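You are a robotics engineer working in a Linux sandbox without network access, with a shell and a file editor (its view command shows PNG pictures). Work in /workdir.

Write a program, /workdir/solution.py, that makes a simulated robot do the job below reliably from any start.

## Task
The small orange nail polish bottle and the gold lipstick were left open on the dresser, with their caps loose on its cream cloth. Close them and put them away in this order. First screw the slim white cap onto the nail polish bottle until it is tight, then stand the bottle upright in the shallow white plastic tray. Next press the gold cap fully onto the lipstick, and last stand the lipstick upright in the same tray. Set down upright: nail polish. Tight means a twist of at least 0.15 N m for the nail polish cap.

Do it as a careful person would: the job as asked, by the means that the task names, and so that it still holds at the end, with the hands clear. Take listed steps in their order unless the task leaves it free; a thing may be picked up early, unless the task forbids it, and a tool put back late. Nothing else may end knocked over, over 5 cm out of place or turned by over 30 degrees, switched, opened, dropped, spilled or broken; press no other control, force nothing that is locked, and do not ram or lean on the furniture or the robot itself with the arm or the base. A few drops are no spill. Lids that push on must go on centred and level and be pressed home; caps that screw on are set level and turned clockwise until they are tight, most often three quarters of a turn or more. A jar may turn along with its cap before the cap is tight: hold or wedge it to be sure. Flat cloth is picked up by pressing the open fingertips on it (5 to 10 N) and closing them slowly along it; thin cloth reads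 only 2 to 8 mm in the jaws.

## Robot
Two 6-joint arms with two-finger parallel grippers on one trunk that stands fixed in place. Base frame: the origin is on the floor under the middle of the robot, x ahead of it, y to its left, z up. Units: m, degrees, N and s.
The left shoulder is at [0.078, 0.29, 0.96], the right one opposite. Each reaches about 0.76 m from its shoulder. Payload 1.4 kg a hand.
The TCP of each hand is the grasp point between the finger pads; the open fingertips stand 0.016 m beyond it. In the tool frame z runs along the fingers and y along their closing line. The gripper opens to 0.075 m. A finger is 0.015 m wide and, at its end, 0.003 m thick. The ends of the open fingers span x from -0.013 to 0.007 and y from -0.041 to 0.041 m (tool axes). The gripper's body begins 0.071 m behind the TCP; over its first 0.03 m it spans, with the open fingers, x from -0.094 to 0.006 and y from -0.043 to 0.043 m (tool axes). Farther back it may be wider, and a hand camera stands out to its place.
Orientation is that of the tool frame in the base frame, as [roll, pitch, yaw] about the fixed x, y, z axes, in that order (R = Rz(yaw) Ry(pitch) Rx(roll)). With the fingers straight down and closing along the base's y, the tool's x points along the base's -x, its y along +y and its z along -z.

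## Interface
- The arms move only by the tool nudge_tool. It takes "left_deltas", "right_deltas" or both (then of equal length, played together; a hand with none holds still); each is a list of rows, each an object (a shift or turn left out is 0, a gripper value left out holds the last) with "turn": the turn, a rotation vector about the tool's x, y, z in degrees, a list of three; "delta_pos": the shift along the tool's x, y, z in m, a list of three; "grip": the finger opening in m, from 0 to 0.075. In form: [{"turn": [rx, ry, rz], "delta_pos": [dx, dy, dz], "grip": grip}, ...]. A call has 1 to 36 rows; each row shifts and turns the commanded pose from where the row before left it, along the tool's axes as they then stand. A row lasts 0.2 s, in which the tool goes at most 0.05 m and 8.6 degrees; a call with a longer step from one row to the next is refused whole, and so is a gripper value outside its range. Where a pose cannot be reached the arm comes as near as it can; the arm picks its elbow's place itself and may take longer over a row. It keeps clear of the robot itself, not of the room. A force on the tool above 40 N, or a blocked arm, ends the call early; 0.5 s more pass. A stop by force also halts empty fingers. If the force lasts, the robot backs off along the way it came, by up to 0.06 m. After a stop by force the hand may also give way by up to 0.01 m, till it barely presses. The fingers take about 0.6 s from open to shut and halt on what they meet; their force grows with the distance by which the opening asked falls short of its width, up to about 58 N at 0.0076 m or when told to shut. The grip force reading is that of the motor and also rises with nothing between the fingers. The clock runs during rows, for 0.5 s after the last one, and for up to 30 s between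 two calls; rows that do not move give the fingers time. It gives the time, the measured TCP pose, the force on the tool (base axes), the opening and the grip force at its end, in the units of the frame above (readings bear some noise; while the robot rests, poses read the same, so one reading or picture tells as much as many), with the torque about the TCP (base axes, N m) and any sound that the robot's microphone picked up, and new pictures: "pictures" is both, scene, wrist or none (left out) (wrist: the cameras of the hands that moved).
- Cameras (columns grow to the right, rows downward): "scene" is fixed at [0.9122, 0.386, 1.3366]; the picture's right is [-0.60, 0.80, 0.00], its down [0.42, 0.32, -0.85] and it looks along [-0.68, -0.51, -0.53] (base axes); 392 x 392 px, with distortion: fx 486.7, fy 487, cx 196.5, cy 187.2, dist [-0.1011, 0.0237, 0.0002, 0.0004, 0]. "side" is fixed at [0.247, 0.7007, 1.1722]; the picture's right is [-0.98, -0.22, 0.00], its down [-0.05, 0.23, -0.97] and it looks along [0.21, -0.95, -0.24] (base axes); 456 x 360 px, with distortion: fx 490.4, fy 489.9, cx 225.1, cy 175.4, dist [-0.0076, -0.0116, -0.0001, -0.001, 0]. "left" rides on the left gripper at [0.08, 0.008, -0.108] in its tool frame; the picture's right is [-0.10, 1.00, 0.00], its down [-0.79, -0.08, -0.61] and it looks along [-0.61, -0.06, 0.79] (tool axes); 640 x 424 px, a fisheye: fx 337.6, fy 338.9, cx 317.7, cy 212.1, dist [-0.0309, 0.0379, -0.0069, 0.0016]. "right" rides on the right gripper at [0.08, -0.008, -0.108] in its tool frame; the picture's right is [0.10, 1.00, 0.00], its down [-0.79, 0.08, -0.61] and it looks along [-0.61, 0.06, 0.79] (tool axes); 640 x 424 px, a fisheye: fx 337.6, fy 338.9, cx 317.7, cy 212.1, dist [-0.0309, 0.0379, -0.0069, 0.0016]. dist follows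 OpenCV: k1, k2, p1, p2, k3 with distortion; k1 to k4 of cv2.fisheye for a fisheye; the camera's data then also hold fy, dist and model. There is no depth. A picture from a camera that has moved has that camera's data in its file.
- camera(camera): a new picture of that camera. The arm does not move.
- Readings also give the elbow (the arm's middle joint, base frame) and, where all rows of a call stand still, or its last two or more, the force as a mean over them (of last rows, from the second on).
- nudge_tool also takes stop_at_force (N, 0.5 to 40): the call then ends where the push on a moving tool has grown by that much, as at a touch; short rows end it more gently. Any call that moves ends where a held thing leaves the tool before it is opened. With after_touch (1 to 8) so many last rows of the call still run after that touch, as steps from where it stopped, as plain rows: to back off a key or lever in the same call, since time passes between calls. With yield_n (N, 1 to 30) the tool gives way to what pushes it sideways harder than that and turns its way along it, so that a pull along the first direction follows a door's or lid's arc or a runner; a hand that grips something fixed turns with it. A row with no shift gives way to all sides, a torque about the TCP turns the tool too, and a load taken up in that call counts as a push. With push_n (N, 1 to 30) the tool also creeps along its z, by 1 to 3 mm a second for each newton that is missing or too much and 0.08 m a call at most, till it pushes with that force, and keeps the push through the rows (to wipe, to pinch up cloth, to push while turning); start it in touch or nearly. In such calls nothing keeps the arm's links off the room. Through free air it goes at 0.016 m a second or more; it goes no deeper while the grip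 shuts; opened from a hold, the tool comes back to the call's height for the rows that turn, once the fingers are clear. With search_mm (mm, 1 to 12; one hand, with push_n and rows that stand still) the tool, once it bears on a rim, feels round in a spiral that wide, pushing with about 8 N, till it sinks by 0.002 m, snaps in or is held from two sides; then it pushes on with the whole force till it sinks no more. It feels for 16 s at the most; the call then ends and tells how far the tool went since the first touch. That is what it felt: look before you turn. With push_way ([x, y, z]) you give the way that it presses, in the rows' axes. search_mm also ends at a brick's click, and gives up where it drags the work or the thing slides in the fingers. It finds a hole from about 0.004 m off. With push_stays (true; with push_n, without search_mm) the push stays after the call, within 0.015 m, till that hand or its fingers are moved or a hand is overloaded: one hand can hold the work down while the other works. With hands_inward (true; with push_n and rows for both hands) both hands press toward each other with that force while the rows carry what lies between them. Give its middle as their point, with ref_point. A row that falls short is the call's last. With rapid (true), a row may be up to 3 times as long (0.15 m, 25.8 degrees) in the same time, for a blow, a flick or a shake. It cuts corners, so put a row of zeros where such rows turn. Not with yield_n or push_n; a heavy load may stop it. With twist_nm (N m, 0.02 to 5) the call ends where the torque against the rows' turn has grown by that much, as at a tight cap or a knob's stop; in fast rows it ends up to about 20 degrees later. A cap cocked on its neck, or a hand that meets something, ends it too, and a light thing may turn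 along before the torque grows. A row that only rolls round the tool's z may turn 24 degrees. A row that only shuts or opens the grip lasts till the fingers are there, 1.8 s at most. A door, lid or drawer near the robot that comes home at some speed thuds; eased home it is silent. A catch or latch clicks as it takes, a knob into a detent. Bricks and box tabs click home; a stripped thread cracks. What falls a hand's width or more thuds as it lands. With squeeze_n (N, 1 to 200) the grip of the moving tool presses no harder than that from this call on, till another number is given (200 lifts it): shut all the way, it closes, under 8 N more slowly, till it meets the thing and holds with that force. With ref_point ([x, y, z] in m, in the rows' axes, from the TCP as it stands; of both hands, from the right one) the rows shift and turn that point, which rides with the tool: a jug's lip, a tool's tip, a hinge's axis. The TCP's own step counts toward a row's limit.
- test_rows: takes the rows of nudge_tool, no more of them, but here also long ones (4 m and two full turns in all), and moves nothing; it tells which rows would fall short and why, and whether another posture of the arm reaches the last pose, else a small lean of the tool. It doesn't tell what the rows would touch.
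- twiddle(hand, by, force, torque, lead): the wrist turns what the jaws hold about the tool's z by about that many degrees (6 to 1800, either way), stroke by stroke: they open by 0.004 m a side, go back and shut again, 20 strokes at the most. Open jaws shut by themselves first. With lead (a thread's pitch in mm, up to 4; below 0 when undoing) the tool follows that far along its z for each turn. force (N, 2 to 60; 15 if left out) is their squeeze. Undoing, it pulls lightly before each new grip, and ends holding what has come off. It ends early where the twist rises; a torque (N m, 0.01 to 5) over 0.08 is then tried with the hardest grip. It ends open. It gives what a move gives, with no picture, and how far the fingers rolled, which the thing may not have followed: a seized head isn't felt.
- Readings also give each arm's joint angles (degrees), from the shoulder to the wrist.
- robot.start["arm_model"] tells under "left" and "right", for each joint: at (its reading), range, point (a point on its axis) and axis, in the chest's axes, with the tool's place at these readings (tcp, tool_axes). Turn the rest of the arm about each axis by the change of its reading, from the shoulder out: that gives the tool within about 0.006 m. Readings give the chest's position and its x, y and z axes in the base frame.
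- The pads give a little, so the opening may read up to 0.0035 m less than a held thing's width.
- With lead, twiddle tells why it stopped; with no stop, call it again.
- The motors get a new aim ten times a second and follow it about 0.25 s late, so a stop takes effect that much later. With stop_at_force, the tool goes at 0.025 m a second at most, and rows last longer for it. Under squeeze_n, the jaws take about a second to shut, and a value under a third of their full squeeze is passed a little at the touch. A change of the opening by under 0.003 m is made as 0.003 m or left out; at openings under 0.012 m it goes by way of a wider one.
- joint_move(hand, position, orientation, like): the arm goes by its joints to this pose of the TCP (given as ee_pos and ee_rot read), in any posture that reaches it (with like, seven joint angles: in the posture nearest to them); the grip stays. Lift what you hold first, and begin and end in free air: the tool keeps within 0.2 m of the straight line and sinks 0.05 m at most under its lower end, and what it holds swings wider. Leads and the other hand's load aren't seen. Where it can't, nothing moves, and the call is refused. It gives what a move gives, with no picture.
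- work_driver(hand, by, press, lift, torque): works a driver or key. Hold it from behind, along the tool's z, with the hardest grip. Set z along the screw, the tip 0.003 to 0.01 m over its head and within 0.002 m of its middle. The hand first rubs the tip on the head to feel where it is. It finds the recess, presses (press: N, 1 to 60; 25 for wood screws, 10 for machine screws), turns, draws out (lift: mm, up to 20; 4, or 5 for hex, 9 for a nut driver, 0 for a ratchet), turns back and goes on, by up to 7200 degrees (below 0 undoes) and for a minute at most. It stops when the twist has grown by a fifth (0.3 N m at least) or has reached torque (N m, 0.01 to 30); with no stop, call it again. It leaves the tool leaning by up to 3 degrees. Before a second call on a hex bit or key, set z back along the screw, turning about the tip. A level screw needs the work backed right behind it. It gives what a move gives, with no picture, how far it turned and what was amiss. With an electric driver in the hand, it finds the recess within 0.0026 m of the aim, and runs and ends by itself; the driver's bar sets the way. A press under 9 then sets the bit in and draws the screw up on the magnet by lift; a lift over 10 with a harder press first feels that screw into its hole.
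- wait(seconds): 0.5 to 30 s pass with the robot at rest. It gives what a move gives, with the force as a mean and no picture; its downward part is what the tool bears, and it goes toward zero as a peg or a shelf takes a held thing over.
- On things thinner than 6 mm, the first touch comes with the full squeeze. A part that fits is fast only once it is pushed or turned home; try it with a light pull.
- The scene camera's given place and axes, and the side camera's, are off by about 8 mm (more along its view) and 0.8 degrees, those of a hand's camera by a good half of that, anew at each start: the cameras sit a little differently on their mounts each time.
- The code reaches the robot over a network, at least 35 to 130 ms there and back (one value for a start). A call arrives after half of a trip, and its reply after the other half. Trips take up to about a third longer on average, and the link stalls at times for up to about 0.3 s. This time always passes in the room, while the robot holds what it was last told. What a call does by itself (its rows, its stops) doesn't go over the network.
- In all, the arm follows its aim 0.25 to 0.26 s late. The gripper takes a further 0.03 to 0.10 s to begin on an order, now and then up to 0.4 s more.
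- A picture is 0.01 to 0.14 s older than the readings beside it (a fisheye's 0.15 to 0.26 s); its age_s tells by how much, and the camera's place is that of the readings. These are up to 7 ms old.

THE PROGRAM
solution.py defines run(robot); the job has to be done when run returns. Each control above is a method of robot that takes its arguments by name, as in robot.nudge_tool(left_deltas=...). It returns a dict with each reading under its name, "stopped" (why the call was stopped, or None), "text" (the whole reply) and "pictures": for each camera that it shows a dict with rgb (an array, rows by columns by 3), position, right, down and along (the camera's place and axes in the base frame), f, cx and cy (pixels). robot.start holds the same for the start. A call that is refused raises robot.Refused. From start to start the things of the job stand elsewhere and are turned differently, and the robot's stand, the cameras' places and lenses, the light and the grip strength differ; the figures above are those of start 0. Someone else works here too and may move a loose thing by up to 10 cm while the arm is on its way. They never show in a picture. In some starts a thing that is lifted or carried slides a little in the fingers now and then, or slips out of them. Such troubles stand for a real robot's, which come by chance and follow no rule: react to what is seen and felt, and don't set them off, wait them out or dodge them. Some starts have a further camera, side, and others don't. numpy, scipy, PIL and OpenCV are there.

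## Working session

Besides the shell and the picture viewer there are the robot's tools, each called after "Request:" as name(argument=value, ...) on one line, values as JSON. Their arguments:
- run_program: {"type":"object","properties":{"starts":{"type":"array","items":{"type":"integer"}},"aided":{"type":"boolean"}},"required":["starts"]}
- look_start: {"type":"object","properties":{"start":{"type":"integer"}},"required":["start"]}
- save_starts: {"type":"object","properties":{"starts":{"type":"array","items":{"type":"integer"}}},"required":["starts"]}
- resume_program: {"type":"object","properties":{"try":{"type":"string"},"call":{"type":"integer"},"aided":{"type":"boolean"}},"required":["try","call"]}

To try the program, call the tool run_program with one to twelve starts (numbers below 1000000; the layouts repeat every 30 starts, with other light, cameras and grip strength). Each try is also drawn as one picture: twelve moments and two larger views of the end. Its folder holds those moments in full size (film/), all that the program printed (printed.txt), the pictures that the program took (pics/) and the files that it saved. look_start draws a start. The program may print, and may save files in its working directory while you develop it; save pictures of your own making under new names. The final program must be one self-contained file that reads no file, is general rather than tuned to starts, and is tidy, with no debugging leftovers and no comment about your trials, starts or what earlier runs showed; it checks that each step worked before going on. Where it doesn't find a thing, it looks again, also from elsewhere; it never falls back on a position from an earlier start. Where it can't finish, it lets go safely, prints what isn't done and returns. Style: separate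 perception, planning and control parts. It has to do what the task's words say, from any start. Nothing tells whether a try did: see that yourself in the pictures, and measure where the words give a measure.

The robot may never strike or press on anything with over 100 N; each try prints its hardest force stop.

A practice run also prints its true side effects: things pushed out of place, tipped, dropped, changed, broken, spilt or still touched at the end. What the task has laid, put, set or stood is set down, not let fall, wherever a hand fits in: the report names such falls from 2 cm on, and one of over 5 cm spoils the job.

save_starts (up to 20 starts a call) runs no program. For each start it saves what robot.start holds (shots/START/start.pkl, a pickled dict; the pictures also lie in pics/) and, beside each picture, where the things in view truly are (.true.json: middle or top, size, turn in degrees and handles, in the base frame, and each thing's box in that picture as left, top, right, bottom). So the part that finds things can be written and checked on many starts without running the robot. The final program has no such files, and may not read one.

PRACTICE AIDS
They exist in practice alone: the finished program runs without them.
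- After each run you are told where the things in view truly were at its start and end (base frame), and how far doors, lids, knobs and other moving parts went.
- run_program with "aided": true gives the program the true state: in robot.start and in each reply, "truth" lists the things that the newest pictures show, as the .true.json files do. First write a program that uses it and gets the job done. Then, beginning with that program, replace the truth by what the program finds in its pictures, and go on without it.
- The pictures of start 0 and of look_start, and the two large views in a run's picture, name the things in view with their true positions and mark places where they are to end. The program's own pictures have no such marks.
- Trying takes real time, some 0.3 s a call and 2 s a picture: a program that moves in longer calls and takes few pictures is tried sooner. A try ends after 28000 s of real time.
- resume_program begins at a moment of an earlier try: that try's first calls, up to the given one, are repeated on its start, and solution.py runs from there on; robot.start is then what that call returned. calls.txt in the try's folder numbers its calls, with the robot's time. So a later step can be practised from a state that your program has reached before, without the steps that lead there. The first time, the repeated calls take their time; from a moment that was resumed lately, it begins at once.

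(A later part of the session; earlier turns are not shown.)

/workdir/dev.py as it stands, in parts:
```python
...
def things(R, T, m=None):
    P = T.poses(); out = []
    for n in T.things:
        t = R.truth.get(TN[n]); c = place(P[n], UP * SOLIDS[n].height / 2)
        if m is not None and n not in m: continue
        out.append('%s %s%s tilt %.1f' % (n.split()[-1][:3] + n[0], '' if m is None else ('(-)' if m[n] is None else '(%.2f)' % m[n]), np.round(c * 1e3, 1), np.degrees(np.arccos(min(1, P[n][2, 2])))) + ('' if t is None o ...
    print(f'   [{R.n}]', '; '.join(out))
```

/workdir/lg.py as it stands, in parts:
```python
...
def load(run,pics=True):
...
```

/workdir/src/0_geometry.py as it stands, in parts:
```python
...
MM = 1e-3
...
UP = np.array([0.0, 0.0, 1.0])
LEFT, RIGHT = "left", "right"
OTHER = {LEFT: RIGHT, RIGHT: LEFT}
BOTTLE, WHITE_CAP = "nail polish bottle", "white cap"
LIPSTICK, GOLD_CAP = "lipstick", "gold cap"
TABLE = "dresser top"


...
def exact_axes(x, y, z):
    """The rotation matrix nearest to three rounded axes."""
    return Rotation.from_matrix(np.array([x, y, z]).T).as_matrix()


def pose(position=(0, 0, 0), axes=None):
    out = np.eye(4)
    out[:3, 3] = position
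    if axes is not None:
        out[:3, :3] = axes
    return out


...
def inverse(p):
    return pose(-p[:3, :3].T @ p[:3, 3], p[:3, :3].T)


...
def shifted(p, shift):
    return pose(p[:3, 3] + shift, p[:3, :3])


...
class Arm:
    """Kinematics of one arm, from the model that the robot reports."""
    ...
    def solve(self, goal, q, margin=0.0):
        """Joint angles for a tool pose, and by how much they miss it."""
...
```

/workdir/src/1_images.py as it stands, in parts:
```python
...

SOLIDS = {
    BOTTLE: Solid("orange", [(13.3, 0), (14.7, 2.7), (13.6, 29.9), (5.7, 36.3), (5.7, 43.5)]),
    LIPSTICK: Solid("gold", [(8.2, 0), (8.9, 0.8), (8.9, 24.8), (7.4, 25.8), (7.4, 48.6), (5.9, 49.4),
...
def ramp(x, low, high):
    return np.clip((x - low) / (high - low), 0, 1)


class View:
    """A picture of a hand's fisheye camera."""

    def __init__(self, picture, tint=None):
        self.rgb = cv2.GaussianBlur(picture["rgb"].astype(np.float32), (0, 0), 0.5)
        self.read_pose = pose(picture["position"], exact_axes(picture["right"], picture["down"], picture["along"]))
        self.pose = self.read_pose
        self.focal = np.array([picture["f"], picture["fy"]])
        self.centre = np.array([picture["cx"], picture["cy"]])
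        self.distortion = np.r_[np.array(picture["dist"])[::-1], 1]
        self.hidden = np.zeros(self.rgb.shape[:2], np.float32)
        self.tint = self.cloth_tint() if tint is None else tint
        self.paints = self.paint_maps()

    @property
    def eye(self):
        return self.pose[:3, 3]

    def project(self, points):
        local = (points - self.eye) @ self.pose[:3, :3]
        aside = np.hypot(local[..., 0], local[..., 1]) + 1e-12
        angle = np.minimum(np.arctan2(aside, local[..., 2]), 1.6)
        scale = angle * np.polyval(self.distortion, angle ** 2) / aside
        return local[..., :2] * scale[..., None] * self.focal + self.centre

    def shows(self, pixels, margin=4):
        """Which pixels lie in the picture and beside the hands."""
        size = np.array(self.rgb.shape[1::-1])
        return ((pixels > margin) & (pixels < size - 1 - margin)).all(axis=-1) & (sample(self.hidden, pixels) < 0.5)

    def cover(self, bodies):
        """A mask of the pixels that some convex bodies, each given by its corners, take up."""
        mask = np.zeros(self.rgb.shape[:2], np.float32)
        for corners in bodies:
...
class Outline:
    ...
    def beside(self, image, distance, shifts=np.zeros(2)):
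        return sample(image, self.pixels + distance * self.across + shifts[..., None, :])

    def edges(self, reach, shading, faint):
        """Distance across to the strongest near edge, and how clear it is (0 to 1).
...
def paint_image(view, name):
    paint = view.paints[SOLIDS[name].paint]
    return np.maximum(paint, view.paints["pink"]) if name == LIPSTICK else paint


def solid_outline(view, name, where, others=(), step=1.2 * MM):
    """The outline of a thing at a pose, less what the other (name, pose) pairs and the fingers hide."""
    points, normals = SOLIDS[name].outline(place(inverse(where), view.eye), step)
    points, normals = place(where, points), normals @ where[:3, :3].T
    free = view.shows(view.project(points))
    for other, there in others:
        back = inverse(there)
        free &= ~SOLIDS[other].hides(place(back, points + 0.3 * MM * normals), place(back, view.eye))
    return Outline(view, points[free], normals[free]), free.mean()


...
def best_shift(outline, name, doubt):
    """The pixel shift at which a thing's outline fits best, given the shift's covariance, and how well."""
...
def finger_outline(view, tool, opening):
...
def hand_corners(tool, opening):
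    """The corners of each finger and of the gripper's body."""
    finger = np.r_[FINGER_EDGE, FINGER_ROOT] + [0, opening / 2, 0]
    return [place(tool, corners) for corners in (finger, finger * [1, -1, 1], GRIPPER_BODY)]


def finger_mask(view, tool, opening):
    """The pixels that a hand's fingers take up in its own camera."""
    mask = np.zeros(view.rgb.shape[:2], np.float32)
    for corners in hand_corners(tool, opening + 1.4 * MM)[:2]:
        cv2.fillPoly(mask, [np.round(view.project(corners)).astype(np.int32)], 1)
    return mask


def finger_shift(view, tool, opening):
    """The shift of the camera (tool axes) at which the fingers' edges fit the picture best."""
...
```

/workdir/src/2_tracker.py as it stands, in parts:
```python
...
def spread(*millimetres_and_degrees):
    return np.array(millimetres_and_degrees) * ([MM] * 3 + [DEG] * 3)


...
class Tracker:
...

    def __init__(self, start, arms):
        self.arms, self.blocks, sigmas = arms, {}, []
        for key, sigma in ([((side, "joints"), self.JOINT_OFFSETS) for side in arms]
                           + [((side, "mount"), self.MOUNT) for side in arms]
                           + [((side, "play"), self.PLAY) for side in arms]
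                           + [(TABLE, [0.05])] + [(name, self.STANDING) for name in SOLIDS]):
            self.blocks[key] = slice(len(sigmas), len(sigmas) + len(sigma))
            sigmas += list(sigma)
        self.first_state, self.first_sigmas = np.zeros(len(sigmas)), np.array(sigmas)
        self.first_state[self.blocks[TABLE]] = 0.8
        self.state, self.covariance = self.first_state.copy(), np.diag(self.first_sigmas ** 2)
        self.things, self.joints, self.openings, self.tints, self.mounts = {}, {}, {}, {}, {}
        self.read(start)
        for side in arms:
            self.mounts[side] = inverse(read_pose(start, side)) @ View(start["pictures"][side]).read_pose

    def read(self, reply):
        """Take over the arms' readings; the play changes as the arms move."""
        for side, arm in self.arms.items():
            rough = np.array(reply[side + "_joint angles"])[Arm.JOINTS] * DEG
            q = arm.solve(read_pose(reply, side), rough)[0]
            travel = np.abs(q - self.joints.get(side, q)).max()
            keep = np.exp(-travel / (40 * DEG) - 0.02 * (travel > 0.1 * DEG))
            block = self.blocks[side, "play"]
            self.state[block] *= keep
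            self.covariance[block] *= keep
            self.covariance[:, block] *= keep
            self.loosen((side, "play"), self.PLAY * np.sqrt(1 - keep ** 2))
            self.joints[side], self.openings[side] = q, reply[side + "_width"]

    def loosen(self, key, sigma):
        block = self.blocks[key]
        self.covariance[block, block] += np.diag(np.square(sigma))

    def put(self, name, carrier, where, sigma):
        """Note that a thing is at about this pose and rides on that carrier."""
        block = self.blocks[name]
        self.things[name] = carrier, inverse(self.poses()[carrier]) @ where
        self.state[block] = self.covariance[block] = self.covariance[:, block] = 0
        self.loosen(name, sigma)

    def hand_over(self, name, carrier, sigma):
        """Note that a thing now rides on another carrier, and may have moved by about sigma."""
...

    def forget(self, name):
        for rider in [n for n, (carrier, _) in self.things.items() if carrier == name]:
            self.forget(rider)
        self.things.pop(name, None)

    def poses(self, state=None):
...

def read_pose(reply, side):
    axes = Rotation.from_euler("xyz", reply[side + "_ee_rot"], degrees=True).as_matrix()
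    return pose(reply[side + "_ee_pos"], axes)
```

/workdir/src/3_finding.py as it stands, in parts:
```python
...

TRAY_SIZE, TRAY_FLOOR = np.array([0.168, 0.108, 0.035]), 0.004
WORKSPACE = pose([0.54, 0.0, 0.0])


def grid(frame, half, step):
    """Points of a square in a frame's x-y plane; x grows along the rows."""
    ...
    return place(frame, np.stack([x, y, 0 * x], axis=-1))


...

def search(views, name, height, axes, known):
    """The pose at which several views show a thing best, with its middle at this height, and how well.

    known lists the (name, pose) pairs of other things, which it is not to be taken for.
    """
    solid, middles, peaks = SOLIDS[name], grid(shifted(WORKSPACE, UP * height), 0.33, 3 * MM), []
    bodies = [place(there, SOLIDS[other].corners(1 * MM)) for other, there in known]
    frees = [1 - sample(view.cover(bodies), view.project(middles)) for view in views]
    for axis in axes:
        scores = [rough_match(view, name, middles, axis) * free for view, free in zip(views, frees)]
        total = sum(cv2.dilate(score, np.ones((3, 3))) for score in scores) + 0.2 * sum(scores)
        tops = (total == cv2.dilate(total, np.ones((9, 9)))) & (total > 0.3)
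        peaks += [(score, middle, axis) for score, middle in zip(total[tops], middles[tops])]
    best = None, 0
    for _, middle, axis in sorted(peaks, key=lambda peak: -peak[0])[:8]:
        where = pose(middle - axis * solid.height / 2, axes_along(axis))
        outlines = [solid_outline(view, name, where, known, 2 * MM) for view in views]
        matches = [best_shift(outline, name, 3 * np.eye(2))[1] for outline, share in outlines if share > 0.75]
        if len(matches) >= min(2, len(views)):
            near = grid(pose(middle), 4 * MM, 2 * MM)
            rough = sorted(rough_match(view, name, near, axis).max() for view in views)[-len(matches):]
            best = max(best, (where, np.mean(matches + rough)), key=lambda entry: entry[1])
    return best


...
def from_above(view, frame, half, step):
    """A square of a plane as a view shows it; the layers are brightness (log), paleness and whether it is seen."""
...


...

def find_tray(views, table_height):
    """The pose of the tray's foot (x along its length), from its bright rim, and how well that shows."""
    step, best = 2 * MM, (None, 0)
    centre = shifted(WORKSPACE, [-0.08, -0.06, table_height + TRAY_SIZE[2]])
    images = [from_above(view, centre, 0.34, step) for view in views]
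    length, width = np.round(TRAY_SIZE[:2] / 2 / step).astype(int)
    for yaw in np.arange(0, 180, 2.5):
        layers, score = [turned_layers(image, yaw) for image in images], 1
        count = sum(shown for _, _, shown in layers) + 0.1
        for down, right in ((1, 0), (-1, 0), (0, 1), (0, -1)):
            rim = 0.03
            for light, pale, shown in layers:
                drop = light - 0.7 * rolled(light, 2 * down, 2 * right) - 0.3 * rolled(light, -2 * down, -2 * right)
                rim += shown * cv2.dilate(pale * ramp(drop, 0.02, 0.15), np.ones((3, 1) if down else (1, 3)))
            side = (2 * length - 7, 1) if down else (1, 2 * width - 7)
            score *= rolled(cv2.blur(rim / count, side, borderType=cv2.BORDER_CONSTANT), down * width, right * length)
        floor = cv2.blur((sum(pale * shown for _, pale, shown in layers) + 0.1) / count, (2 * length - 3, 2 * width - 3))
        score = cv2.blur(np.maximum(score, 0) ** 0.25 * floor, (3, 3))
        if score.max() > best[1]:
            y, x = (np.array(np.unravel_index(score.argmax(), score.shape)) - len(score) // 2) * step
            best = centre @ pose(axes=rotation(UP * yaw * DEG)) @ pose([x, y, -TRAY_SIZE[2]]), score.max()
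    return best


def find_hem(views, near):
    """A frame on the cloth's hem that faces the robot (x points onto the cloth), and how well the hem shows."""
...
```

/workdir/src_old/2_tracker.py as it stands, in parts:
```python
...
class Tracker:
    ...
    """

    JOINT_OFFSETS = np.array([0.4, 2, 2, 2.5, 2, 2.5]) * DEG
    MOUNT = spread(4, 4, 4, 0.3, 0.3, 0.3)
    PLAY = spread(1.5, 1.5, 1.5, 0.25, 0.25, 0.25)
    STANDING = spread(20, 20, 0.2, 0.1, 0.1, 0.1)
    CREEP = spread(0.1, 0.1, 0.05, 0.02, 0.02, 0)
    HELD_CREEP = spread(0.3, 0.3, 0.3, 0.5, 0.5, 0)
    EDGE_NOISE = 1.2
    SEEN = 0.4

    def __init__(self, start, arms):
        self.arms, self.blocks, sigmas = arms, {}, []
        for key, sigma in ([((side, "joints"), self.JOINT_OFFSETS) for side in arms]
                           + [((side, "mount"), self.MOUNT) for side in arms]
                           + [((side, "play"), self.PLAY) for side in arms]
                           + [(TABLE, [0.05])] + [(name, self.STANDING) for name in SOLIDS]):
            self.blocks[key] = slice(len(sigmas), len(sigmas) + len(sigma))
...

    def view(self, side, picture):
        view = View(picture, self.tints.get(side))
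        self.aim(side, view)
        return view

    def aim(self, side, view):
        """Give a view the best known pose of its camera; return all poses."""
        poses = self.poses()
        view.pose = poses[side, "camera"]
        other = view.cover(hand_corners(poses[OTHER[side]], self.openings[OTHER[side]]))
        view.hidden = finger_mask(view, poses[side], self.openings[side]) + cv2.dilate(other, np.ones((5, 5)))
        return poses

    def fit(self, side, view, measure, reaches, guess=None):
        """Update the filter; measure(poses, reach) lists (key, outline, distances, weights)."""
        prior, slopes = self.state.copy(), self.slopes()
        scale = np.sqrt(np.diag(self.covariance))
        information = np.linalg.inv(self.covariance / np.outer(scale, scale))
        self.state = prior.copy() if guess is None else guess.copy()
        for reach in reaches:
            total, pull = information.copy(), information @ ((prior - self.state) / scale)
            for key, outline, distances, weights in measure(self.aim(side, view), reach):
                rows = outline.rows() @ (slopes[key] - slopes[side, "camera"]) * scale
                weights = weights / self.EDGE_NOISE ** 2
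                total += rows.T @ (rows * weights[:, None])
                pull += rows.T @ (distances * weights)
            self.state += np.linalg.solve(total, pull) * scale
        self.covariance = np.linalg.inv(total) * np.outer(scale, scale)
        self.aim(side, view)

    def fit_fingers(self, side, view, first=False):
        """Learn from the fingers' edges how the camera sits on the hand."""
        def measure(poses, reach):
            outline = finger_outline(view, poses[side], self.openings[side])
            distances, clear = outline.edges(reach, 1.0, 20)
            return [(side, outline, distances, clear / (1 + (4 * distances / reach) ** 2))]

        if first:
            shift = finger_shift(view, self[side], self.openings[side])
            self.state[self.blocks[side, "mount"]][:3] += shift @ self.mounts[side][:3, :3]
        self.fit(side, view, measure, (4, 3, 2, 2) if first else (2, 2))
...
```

```bash
cd /workdir && grep -h 'rel yaw' runs/013_start0/printed.txt | cut -c1-175
```

```text
[93] closed rel yaw 97.0 b 41.0 tilt 1 dz 0.035 RT [0.03, 0.05, -0.07] RF [0.4, 0.8, 0.6] LT [0.09, 0.09, -0.02] w 0.0145 g 22.9 lag 0.2 []
[95] turn 30 rel yaw 126.0 b 41.0 tilt 1 dz 0.034 RT [-0.01, -0.08, 0.1] RF [4.5, 2.4, 0.0] LT [-0.03, 0.07, -0.04] w 0.0145 g 22.6 lag -0.8 []
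[97] turn 60 rel yaw 156.0 b 41.0 tilt 1 dz 0.033 RT [0.0, 0.02, 0.06] RF [4.1, 1.9, -0.4] LT [0.04, 0.1, -0.02] w 0.0145 g 22.7 lag -0.8 []
[99] turn 90 rel yaw 186.0 b 41.0 tilt 1 dz 0.033 RT [0.04, -0.03, 0.02] RF [3.7, 1.2, -0.9] LT [0.03, 0.06, -0.06] w 0.0145 g 23.5 lag -1.0 []
[107] closed rel yaw 186.0 b 41.0 tilt 1 dz 0.033 RT [-0.04, -0.04, -0.01] RF [-2.0, -0.5, 0.5] LT [0.1, 0.08, -0.05] w 0.0142 g 23.5 lag 0.1 []
[109] turn 30 rel yaw 214.0 b 41.0 tilt 1 dz 0.033 RT [0.01, -0.06, 0.04] RF [4.0, 1.1, 0.2] LT [-0.04, -0.03, -0.08] w 0.0142 g 23.2 lag -1.1 []
[111] turn 60 rel yaw 245.0 b 41.0 tilt 1 dz 0.033 RT [-0.09, 0.09, 0.08] RF [-1.4, 0.7, -1.7] LT [0.21, 0.06, 0.05] w 0.0142 g 23.5 lag -0.7 []
[113] turn 90 rel yaw 275.0 b 41.0 tilt 1 dz 0.032 RT [-0.13, 0.11, 0.09] RF [3.6, 2.5, 0.2] LT [0.13, -0.08, 0.07] w 0.014 g 22.8 lag -1.0 []
[119] closed rel yaw 275.0 b 42.0 tilt 1 dz 0.032 RT [-0.02, -0.07, -0.03] RF [-0.1, 0.1, 0.1] LT [-0.01, 0.02, -0.04] w 0.0138 g 23.8 lag 0.1 []
[121] turn 30 rel yaw 305.0 b 42.0 tilt 1 dz 0.032 RT [0.03, 0.01, 0.03] RF [4.8, 1.7, 0.9] LT [-0.04, -0.04, -0.01] w 0.0138 g 24.3 lag -1.0 []
[123] turn 60 rel yaw 335.0 b 42.0 tilt 1 dz 0.031 RT [0.0, 0.0, -0.01] RF [2.4, 1.4, 0.3] LT [0.11, 0.07, 0.0] w 0.0138 g 23.8 lag -0.9 []
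[125] turn 90 rel yaw 359.0 b 42.0 tilt 1 dz 0.031 RT [-0.03, -0.04, 0.24] RF [3.9, 0.5, 0.8] LT [0.01, 0.05, -0.2] w 0.0136 g 22.8 lag -1.8 []
[131] closed rel yaw 358.0 b 42.0 tilt 1 dz 0.031 RT [-0.08, 0.0, -0.02] RF [-1.2, -1.7, -1.0] LT [0.01, 0.02, -0.02] w 0.0137 g 24.9 lag 0.3 []
[133] turn 30 rel yaw 8.0 b 42.0 tilt 1 dz 0.031 RT [-0.05, 0.03, 0.21] RF [4.1, 0.7, -0.5] LT [0.08, 0.05, -0.11] w 0.013 g 20.7 lag -1.8 []
[135] turn 60 rel yaw 7.0 b 42.0 tilt 1 dz 0.031 RT [-0.05, -0.1, 0.19] RF [3.3, 1.0, 0.6] LT [-0.13, 0.0, -0.16] w 0.0126 g 21.1 lag -1.4 []
[137] turn 90 rel yaw 6.0 b 42.0 tilt 1 dz 0.032 RT [-0.06, -0.03, 0.01] RF [0.4, -0.5, -0.1] LT [-0.04, -0.01, 0.01] w 0.0 g 44.6 lag -3.2 ['stopped in row 6 (right hand): th
[145] closed rel yaw 7.0 b 42.0 tilt 2 dz 0.031 RT [-0.04, 0.02, -0.03] RF [2.6, 1.8, 0.4] LT [0.18, 0.09, -0.08] w 0.0132 g 17.1 lag -3.5 []
[147] turn 30 rel yaw 7.0 b 41.0 tilt 2 dz 0.031 RT [0.01, 0.12, 0.27] RF [3.2, 3.9, 0.1] LT [0.09, 0.03, -0.14] w 0.0136 g 25.9 lag -5.4 []
[149] turn 60 rel yaw 8.0 b 41.0 tilt 2 dz 0.031 RT [0.09, -0.01, 0.34] RF [3.2, 3.8, -0.6] LT [0.02, 0.06, -0.23] w 0.0137 g 26.1 lag -6.1 []
[151] turn 90 rel yaw 8.0 b 41.0 tilt 2 dz 0.031 RT [0.13, 0.09, 0.31] RF [3.4, 3.8, -0.2] LT [0.06, 0.04, -0.28] w 0.0136 g 25.5 lag -6.1 []
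[159] closed rel yaw 7.0 b 42.0 tilt 2 dz 0.032 RT [-0.06, 0.09, 0.0] RF [2.8, 1.9, 0.2] LT [0.07, 0.06, -0.08] w 0.0134 g 26.5 lag -3.3 []
[161] turn 30 rel yaw 7.0 b 41.0 tilt 2 dz 0.031 RT [-0.01, -0.02, 0.32] RF [2.7, 3.4, -0.2] LT [0.01, 0.02, -0.3] w 0.0138 g 28.7 lag -6.0 []
[163] turn 60 rel yaw 7.0 b 41.0 tilt 2 dz 0.031 RT [-0.06, 0.03, 0.36] RF [2.7, 2.2, -0.1] LT [0.13, 0.12, -0.22] w 0.0139 g 29.1 lag -5.9 []
[165] turn 90 rel yaw 8.0 b 41.0 tilt 3 dz 0.031 RT [-0.16, 0.14, 0.34] RF [3.8, 3.1, -0.2] LT [0.09, -0.12, -0.23] w 0.0139 g 28.5 lag -6.1 []
```

```bash
cd /workdir && grep -ho "stopped in row[^']*" runs/*/printed.txt | sed 's/row [0-9]*/row N/' | sort | uniq -c | cut -c1-260; python3 - <<'E'
from lg import *
L=load('019',False)
print([repr(o['heard']) for n,a,k,o in L if 'heard' in o]); print([t for n,a,k,o in L[-2:] for t in o.get('truth',[])][:3])
E
```

```text
      4 stopped in row N (left hand): the arm was blocked; the commanded pose is now the measured one
      1 stopped in row N (left hand): the force on the tool passed its limit at 40 N (the readings are from after the stop); the commanded pose is now the measured one
      1 stopped in row N (right hand): the held thing left the tool; the commanded pose is now the measured one
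["'snap'"]
[{'name': 'nail polish', 'centre': [0.498, 0.042, 0.824], 'size': [0.031, 0.029, 0.044], 'yaw': 34.0, 'tilt': 0, 'foot_top_z': [0.802, 0.846]}, {'name': 'pod tray', 'top': [0.376, -0.111, 0.806], 'size': [0.164, 0.104], 'yaw': -146.0}, {'name': 'lipstick', 'centre': [0.578, -0.044, 0.839], 'size': [0.019, 0.019, 0.066], 'yaw': -133.0, 'tilt': 2, 'foot_top_z': [0.806, 0.873]}]
```

```bash
cd /workdir && cp src_old/2_tracker.py src/2_tracker.py && python3 - <<'E'
s=open('src/0_geometry.py').read()
s=s.replace('TABLE = "dresser top"\n','TABLE, FRONT, TRAY = "dresser top", "dresser\'s front edge", "tray"\n')
open('src/0_geometry.py','w').write(s)

s=open('src/2_tracker.py').read()
s=s.replace('''    EDGE_NOISE = 1.2
''','''    SHARED_EDGE_NOISE = np.array([0.3, 0.3, 0.5])
''')
a=s.index('    def __init__(self, start, arms):'); b=s.index('    def read(self, reply):')
s=s[:a]+'''    def __init__(self, start):
        self.arms, self.blocks, sigmas = {side: Arm(start, side) for side in (LEFT, RIGHT)}, {}, []
        for key, sigma in ([((side, "joints"), self.JOINT_OFFSETS) for side in self.arms]
                           + [((side, "mount"), self.MOUNT) for side in self.arms]
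                           + [((side, "play"), self.PLAY) for side in self.arms]
                           + [(TABLE, [0.05])] + [(name, self.STANDING) for name in (*SOLIDS, TRAY, FRONT)]):
            self.blocks[key] = slice(len(sigmas), len(sigmas) + len(sigma))
            sigmas += list(sigma)
        self.state, self.covariance = np.zeros(len(sigmas)), np.diag(np.square(sigmas))
        self.state[self.blocks[TABLE]] = 0.8
        self.things, self.joints, self.openings, self.tints = {}, {}, {}, {}
        self.mounts = {side: inverse(read_pose(start, side)) @ View(start["pictures"][side], side).pose
                       for side in self.arms}
        self.read(start)

'''+s[b:]
s=s.replace('''    def forget(self, name):
        for rider in [n for n, (carrier, _) in self.things.items() if carrier == name]:
            self.forget(rider)
        self.things.pop(name, None)
''','''    @property
    def solids(self):
        return [name for name in SOLIDS if name in self.things]

    def carrier(self, name):
        return self.things[name][0]

    def load(self, carrier):
        """The things that ride on a carrier, and those that ride on them."""
        riders = [name for name in self.solids if self.carrier(name) == carrier]
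        return riders + [name for rider in riders for name in self.load(rider)]
''')
a=s.index('    def view(self, side, picture):'); b=s.index('def read_pose')
s=s[:a]+'''    def view(self, side, picture):
        """Take in a picture; the fingers' edges in it tell how the camera sits on the hand."""
        first = side not in self.tints
        view = View(picture, side, self.tints.get(side))
        self.tints[side] = view.tint
        if first:
            shift = finger_shift(view, self.aim(view)[side], self.openings[side])
            self.state[self.blocks[side, "mount"]][:3] += shift @ self.mounts[side][:3, :3]
        self.fit(view, [side], (4, 3, 2, 2) if first else (2, 2), self.state)
        return view

    def aim(self, view):
        """Give a view the best known pose of its camera; return all poses."""
        poses, side = self.poses(), view.side
        view.pose = poses[side, "camera"]
        other = view.cover(hand_corners(poses[OTHER[side]], self.openings[OTHER[side]]))
        view.hidden = finger_mask(view, poses[side], self.openings[side]) + cv2.dilate(other, np.ones((5, 5)))
        return poses

    def outline(self, view, name, poses, step=1.2 * MM):
        others = [(other, poses[other]) for other in self.things if other not in (name, FRONT)]
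        return solid_outline(view, name, poses[name], others, step)

    def measure(self, view, key, poses, reach):
        """The outline of a hand's fingers or of a thing, the distances to the picture's edges and their weight matrix."""
        if key in self.arms:
            outline = finger_outline(view, poses[key], self.openings[key])
            distances, clear = outline.edges(reach, 1.0, 20)
        else:
            outline = self.outline(view, key, poses)[0]
            distances, clear = outline.edges(reach, 0.4, 6)
            clear *= ramp(outline.beside(paint_image(view, key), -3), 0.05, 0.3)
        weights = np.diag(clear / (1 + (4 * distances / reach) ** 2))
        shared = np.c_[outline.across, np.ones(len(clear))]
        ties = np.linalg.inv(shared.T @ weights @ shared + np.diag(self.SHARED_EDGE_NOISE ** -2))
        return outline, distances, weights - weights @ shared @ ties @ shared.T @ weights

    def fit(self, view, keys, reaches, guess):
        """Update the filter with the edges of these hands or things, starting from a guess of the state."""
        prior, slopes, information = self.state.copy(), self.slopes(), scaled_inverse(self.covariance)
        self.state = guess.copy()
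        for reach in reaches:
            poses, total, pull = self.aim(view), information.copy(), information @ (prior - self.state)
            for key in keys:
                outline, distances, weights = self.measure(view, key, poses, reach)
                rows = outline.rows() @ (slopes[key] - slopes[view.side, "camera"])
                total += rows.T @ weights @ rows
                pull += rows.T @ weights @ distances
            self.covariance = scaled_inverse(total)
            self.state += self.covariance @ pull
        self.aim(view)

    def spot(self, view, names):
        """Find the things' outlines one by one, each near where the ones before let it be expected.

        Returns the state that this suggests and how well each thing matched; hidden ones are left out.
        """
        prior, covariance, slopes, matches = self.state.copy(), self.covariance, self.slopes(), {}
        for name in [n for n in SOLIDS if n in names]:
            outline, share = self.outline(view, name, self.aim(view), 2 * MM)
            if share > 0.3:
                across = outline.across
                rows = outline.rows() @ (slopes[name] - slopes[view.side, "camera"])
                rows = np.linalg.solve(across.T @ across + 0.1 * np.eye(2), across.T @ rows)
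                doubt = rows @ covariance @ rows.T + np.eye(2)
                shift, matches[name] = best_shift(outline, name, doubt + np.eye(2))
                if matches[name] > self.SEEN:
                    gain = covariance @ rows.T @ np.linalg.inv(doubt)
                    self.state, covariance = self.state + gain @ shift, covariance - gain @ rows @ covariance
        guess, self.state = self.state, prior
        return guess, matches

    def follow(self, view, names):
        """Follow the named things in a view; return how well each was seen, unless it was hidden."""
        for name in names:
            self.loosen(name, self.HELD_CREEP if self.carrier(name) in self.arms else self.CREEP)
        guess, matches = self.spot(view, names)
        self.fit(view, [name for name in matches if matches[name] > self.SEEN], (4, 4, 3, 2, 2), guess)
        return matches


def scaled_inverse(matrix):
    scale = np.outer(*[np.diag(matrix) ** -0.5] * 2)
    return np.linalg.inv(matrix * scale) * scale


'''+s[b:]
open('src/2_tracker.py','w').write(s)

s=open('src/1_images.py').read()
s=s.replace('''    def __init__(self, picture, tint=None):
        self.rgb =''','''    def __init__(self, picture, side, tint=None):
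        self.side = side
        self.rgb =''')
s=s.replace('''        self.read_pose = pose(picture["position"], exact_axes(picture["right"], picture["down"], picture["along"]))
        self.pose = self.read_pose
''','''        self.pose = pose(picture["position"], exact_axes(picture["right"], picture["down"], picture["along"]))
''')
s=s.replace('''SOLIDS = {
''','''class Tray:
    """The tray: thin walls round a floor. Its frame is at its foot, with x along its length."""

    HALF, HEIGHT, FLOOR = np.array([0.084, 0.054]), 0.035, 0.004

    @classmethod
    def beyond_wall(cls, points):
        return (np.abs(points[..., :2]) - cls.HALF).max(axis=-1)

    @classmethod
    def hides(cls, points, eye):
        """Which points are behind a wall (own frame), seen from eye."""
        climb = (cls.HEIGHT + 3 * MM - points[:, 2]) / np.maximum(eye[2] - points[:, 2], MM)
        shares = np.clip(climb, 0, 1)[:, None] * np.linspace(0, 1, 12)
        inside = cls.beyond_wall(points[:, None] + shares[..., None] * (eye - points)[:, None]) < 0
        return inside.any(axis=1) & ~inside.all(axis=1)


SOLIDS = {
''')
s=s.replace('''free &= ~SOLIDS[other].hides(''','''free &= ~SOLIDS.get(other, Tray).hides(''')
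open('src/1_images.py','w').write(s)

s=open('src/3_finding.py').read()
s=s.replace('''TRAY_SIZE, TRAY_FLOOR = np.array([0.168, 0.108, 0.035]), 0.004
''','').replace('TRAY_SIZE[2]','Tray.HEIGHT').replace('TRAY_SIZE[:2] / 2','Tray.HALF')
s=s.replace("for other, there in known]\n","for other, there in known if other in SOLIDS]\n")
s=s.replace('''def search(views, name, height, axes, known):
    """The pose at which several views show a thing best, with its middle at this height, and how well.
''','''def search(views, name, near, half, axes, known):
    """The pose at which several views show a thing best, with its middle in a level square, and how well.
''').replace("grid(shifted(WORKSPACE, UP * height), 0.33, 3 * MM)","grid(pose(near), half, 3 * MM)")
s=s.replace('''def find_tray(views, table_height):
    """The pose of the tray's foot (x along its length), from its bright rim, and how well that shows."""
    step, best = 2 * MM, (None, 0)
    centre = shifted(WORKSPACE, [-0.08, -0.06, table_height + Tray.HEIGHT])
    images = [from_above(view, centre, 0.34, step) for view in views]''','''def find_tray(views, near, half):
    """The tray's pose in a square of the dresser top, from its bright rim, and how well that shows."""
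    step, centre, best = 2 * MM, pose(near + UP * Tray.HEIGHT), (None, 0)
    images = [from_above(view, centre, half, step) for view in views]''')
s=s.replace("WORKSPACE = pose([0.54, 0.0, 0.0])\n\n\n","")
s+='''class Eyes:
    """Takes pictures with the hands' cameras and keeps the tracker up to date."""

    WORKSPACE = np.array([0.5, -0.03, 0.0]), 0.35
    WOOD_RIM = 0.025
    FOUND = 0.7

    def __init__(self, robot, tracker):
        self.robot, self.tracker, self.views = robot, tracker, []
        self.missed = dict.fromkeys(SOLIDS, 1)

    def look(self, side, names=tuple(SOLIDS)):
        """Take a picture and follow the named things in it; return those that were seen where expected."""
        tracker = self.tracker
        view = tracker.view(side, self.robot.camera(camera=side)["pictures"][side])
        self.views = [old for old in self.views[-3:] if np.linalg.norm(old.eye - view.eye) > 0.03] + [view]
        matches = tracker.follow(view, [name for name in names if name in tracker.things])
        for name, match in matches.items():
            self.missed[name] = 0 if match > tracker.SEEN else self.missed[name] + 1
        return [name for name in matches if not self.missed[name]]

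    def whereabouts(self, name, half):
        """The middle and half the side of the square of the dresser top in which a thing can be."""
        near, half = (self.tracker[name][:3, 3], half) if name in self.tracker.things else self.WORKSPACE
        return np.r_[near[:2], self.tracker.table_height], half

    def find(self, name):
        """Search the last views for a standing thing; the faint white cap takes several."""
        tracker, (near, half) = self.tracker, self.whereabouts(name, 0.15)
        views = self.views[-3:] if name == WHITE_CAP else self.views[-1:]
        known = [(other, tracker[other]) for other in tracker.things
                 if other not in (FRONT, name, *tracker.load(name)) and not self.missed.get(other)]
        where, score = search(views, name, near + UP * SOLIDS[name].height / 2, half, [UP], known)
        if score > self.FOUND and (name != WHITE_CAP or len(views) == 3):
            tracker.put(name, TABLE, where, tracker.STANDING if name != WHITE_CAP else tracker.STANDING / 4)
            tracker.follow(views[-1], [name])
            self.missed[name] = 0

    def note(self, landmark, where):
        """Keep a landmark's pose such that it shares later corrections of the camera that saw it."""
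        self.tracker.put(landmark, self.views[-1].side, where, spread(1, 1, 1, 0.1, 0.1, 0.1))
        self.tracker.hand_over(landmark, TABLE, np.zeros(6))

    def find_tray(self, count):
        """Search so many of the last views for the tray; tell whether it was found."""
        where, score = find_tray(self.views[-count:], *self.whereabouts(TRAY, 0.22))
        if score > 0.55:
            self.note(TRAY, where)
        return score > 0.55

    def find_front(self):
        """Search the last views for the cloth's hem, which runs along the dresser's front edge."""
        near = np.mean([self.tracker[name][:3, 3] for name in self.tracker.solids], axis=0)
        where, score = find_hem(self.views, near)
        if score > 0.35:
            self.note(FRONT, where @ pose([-self.WOOD_RIM, 0, 0]))


'''
open('src/3_finding.py','w').write(s)
E
```

```text
(no output)
```

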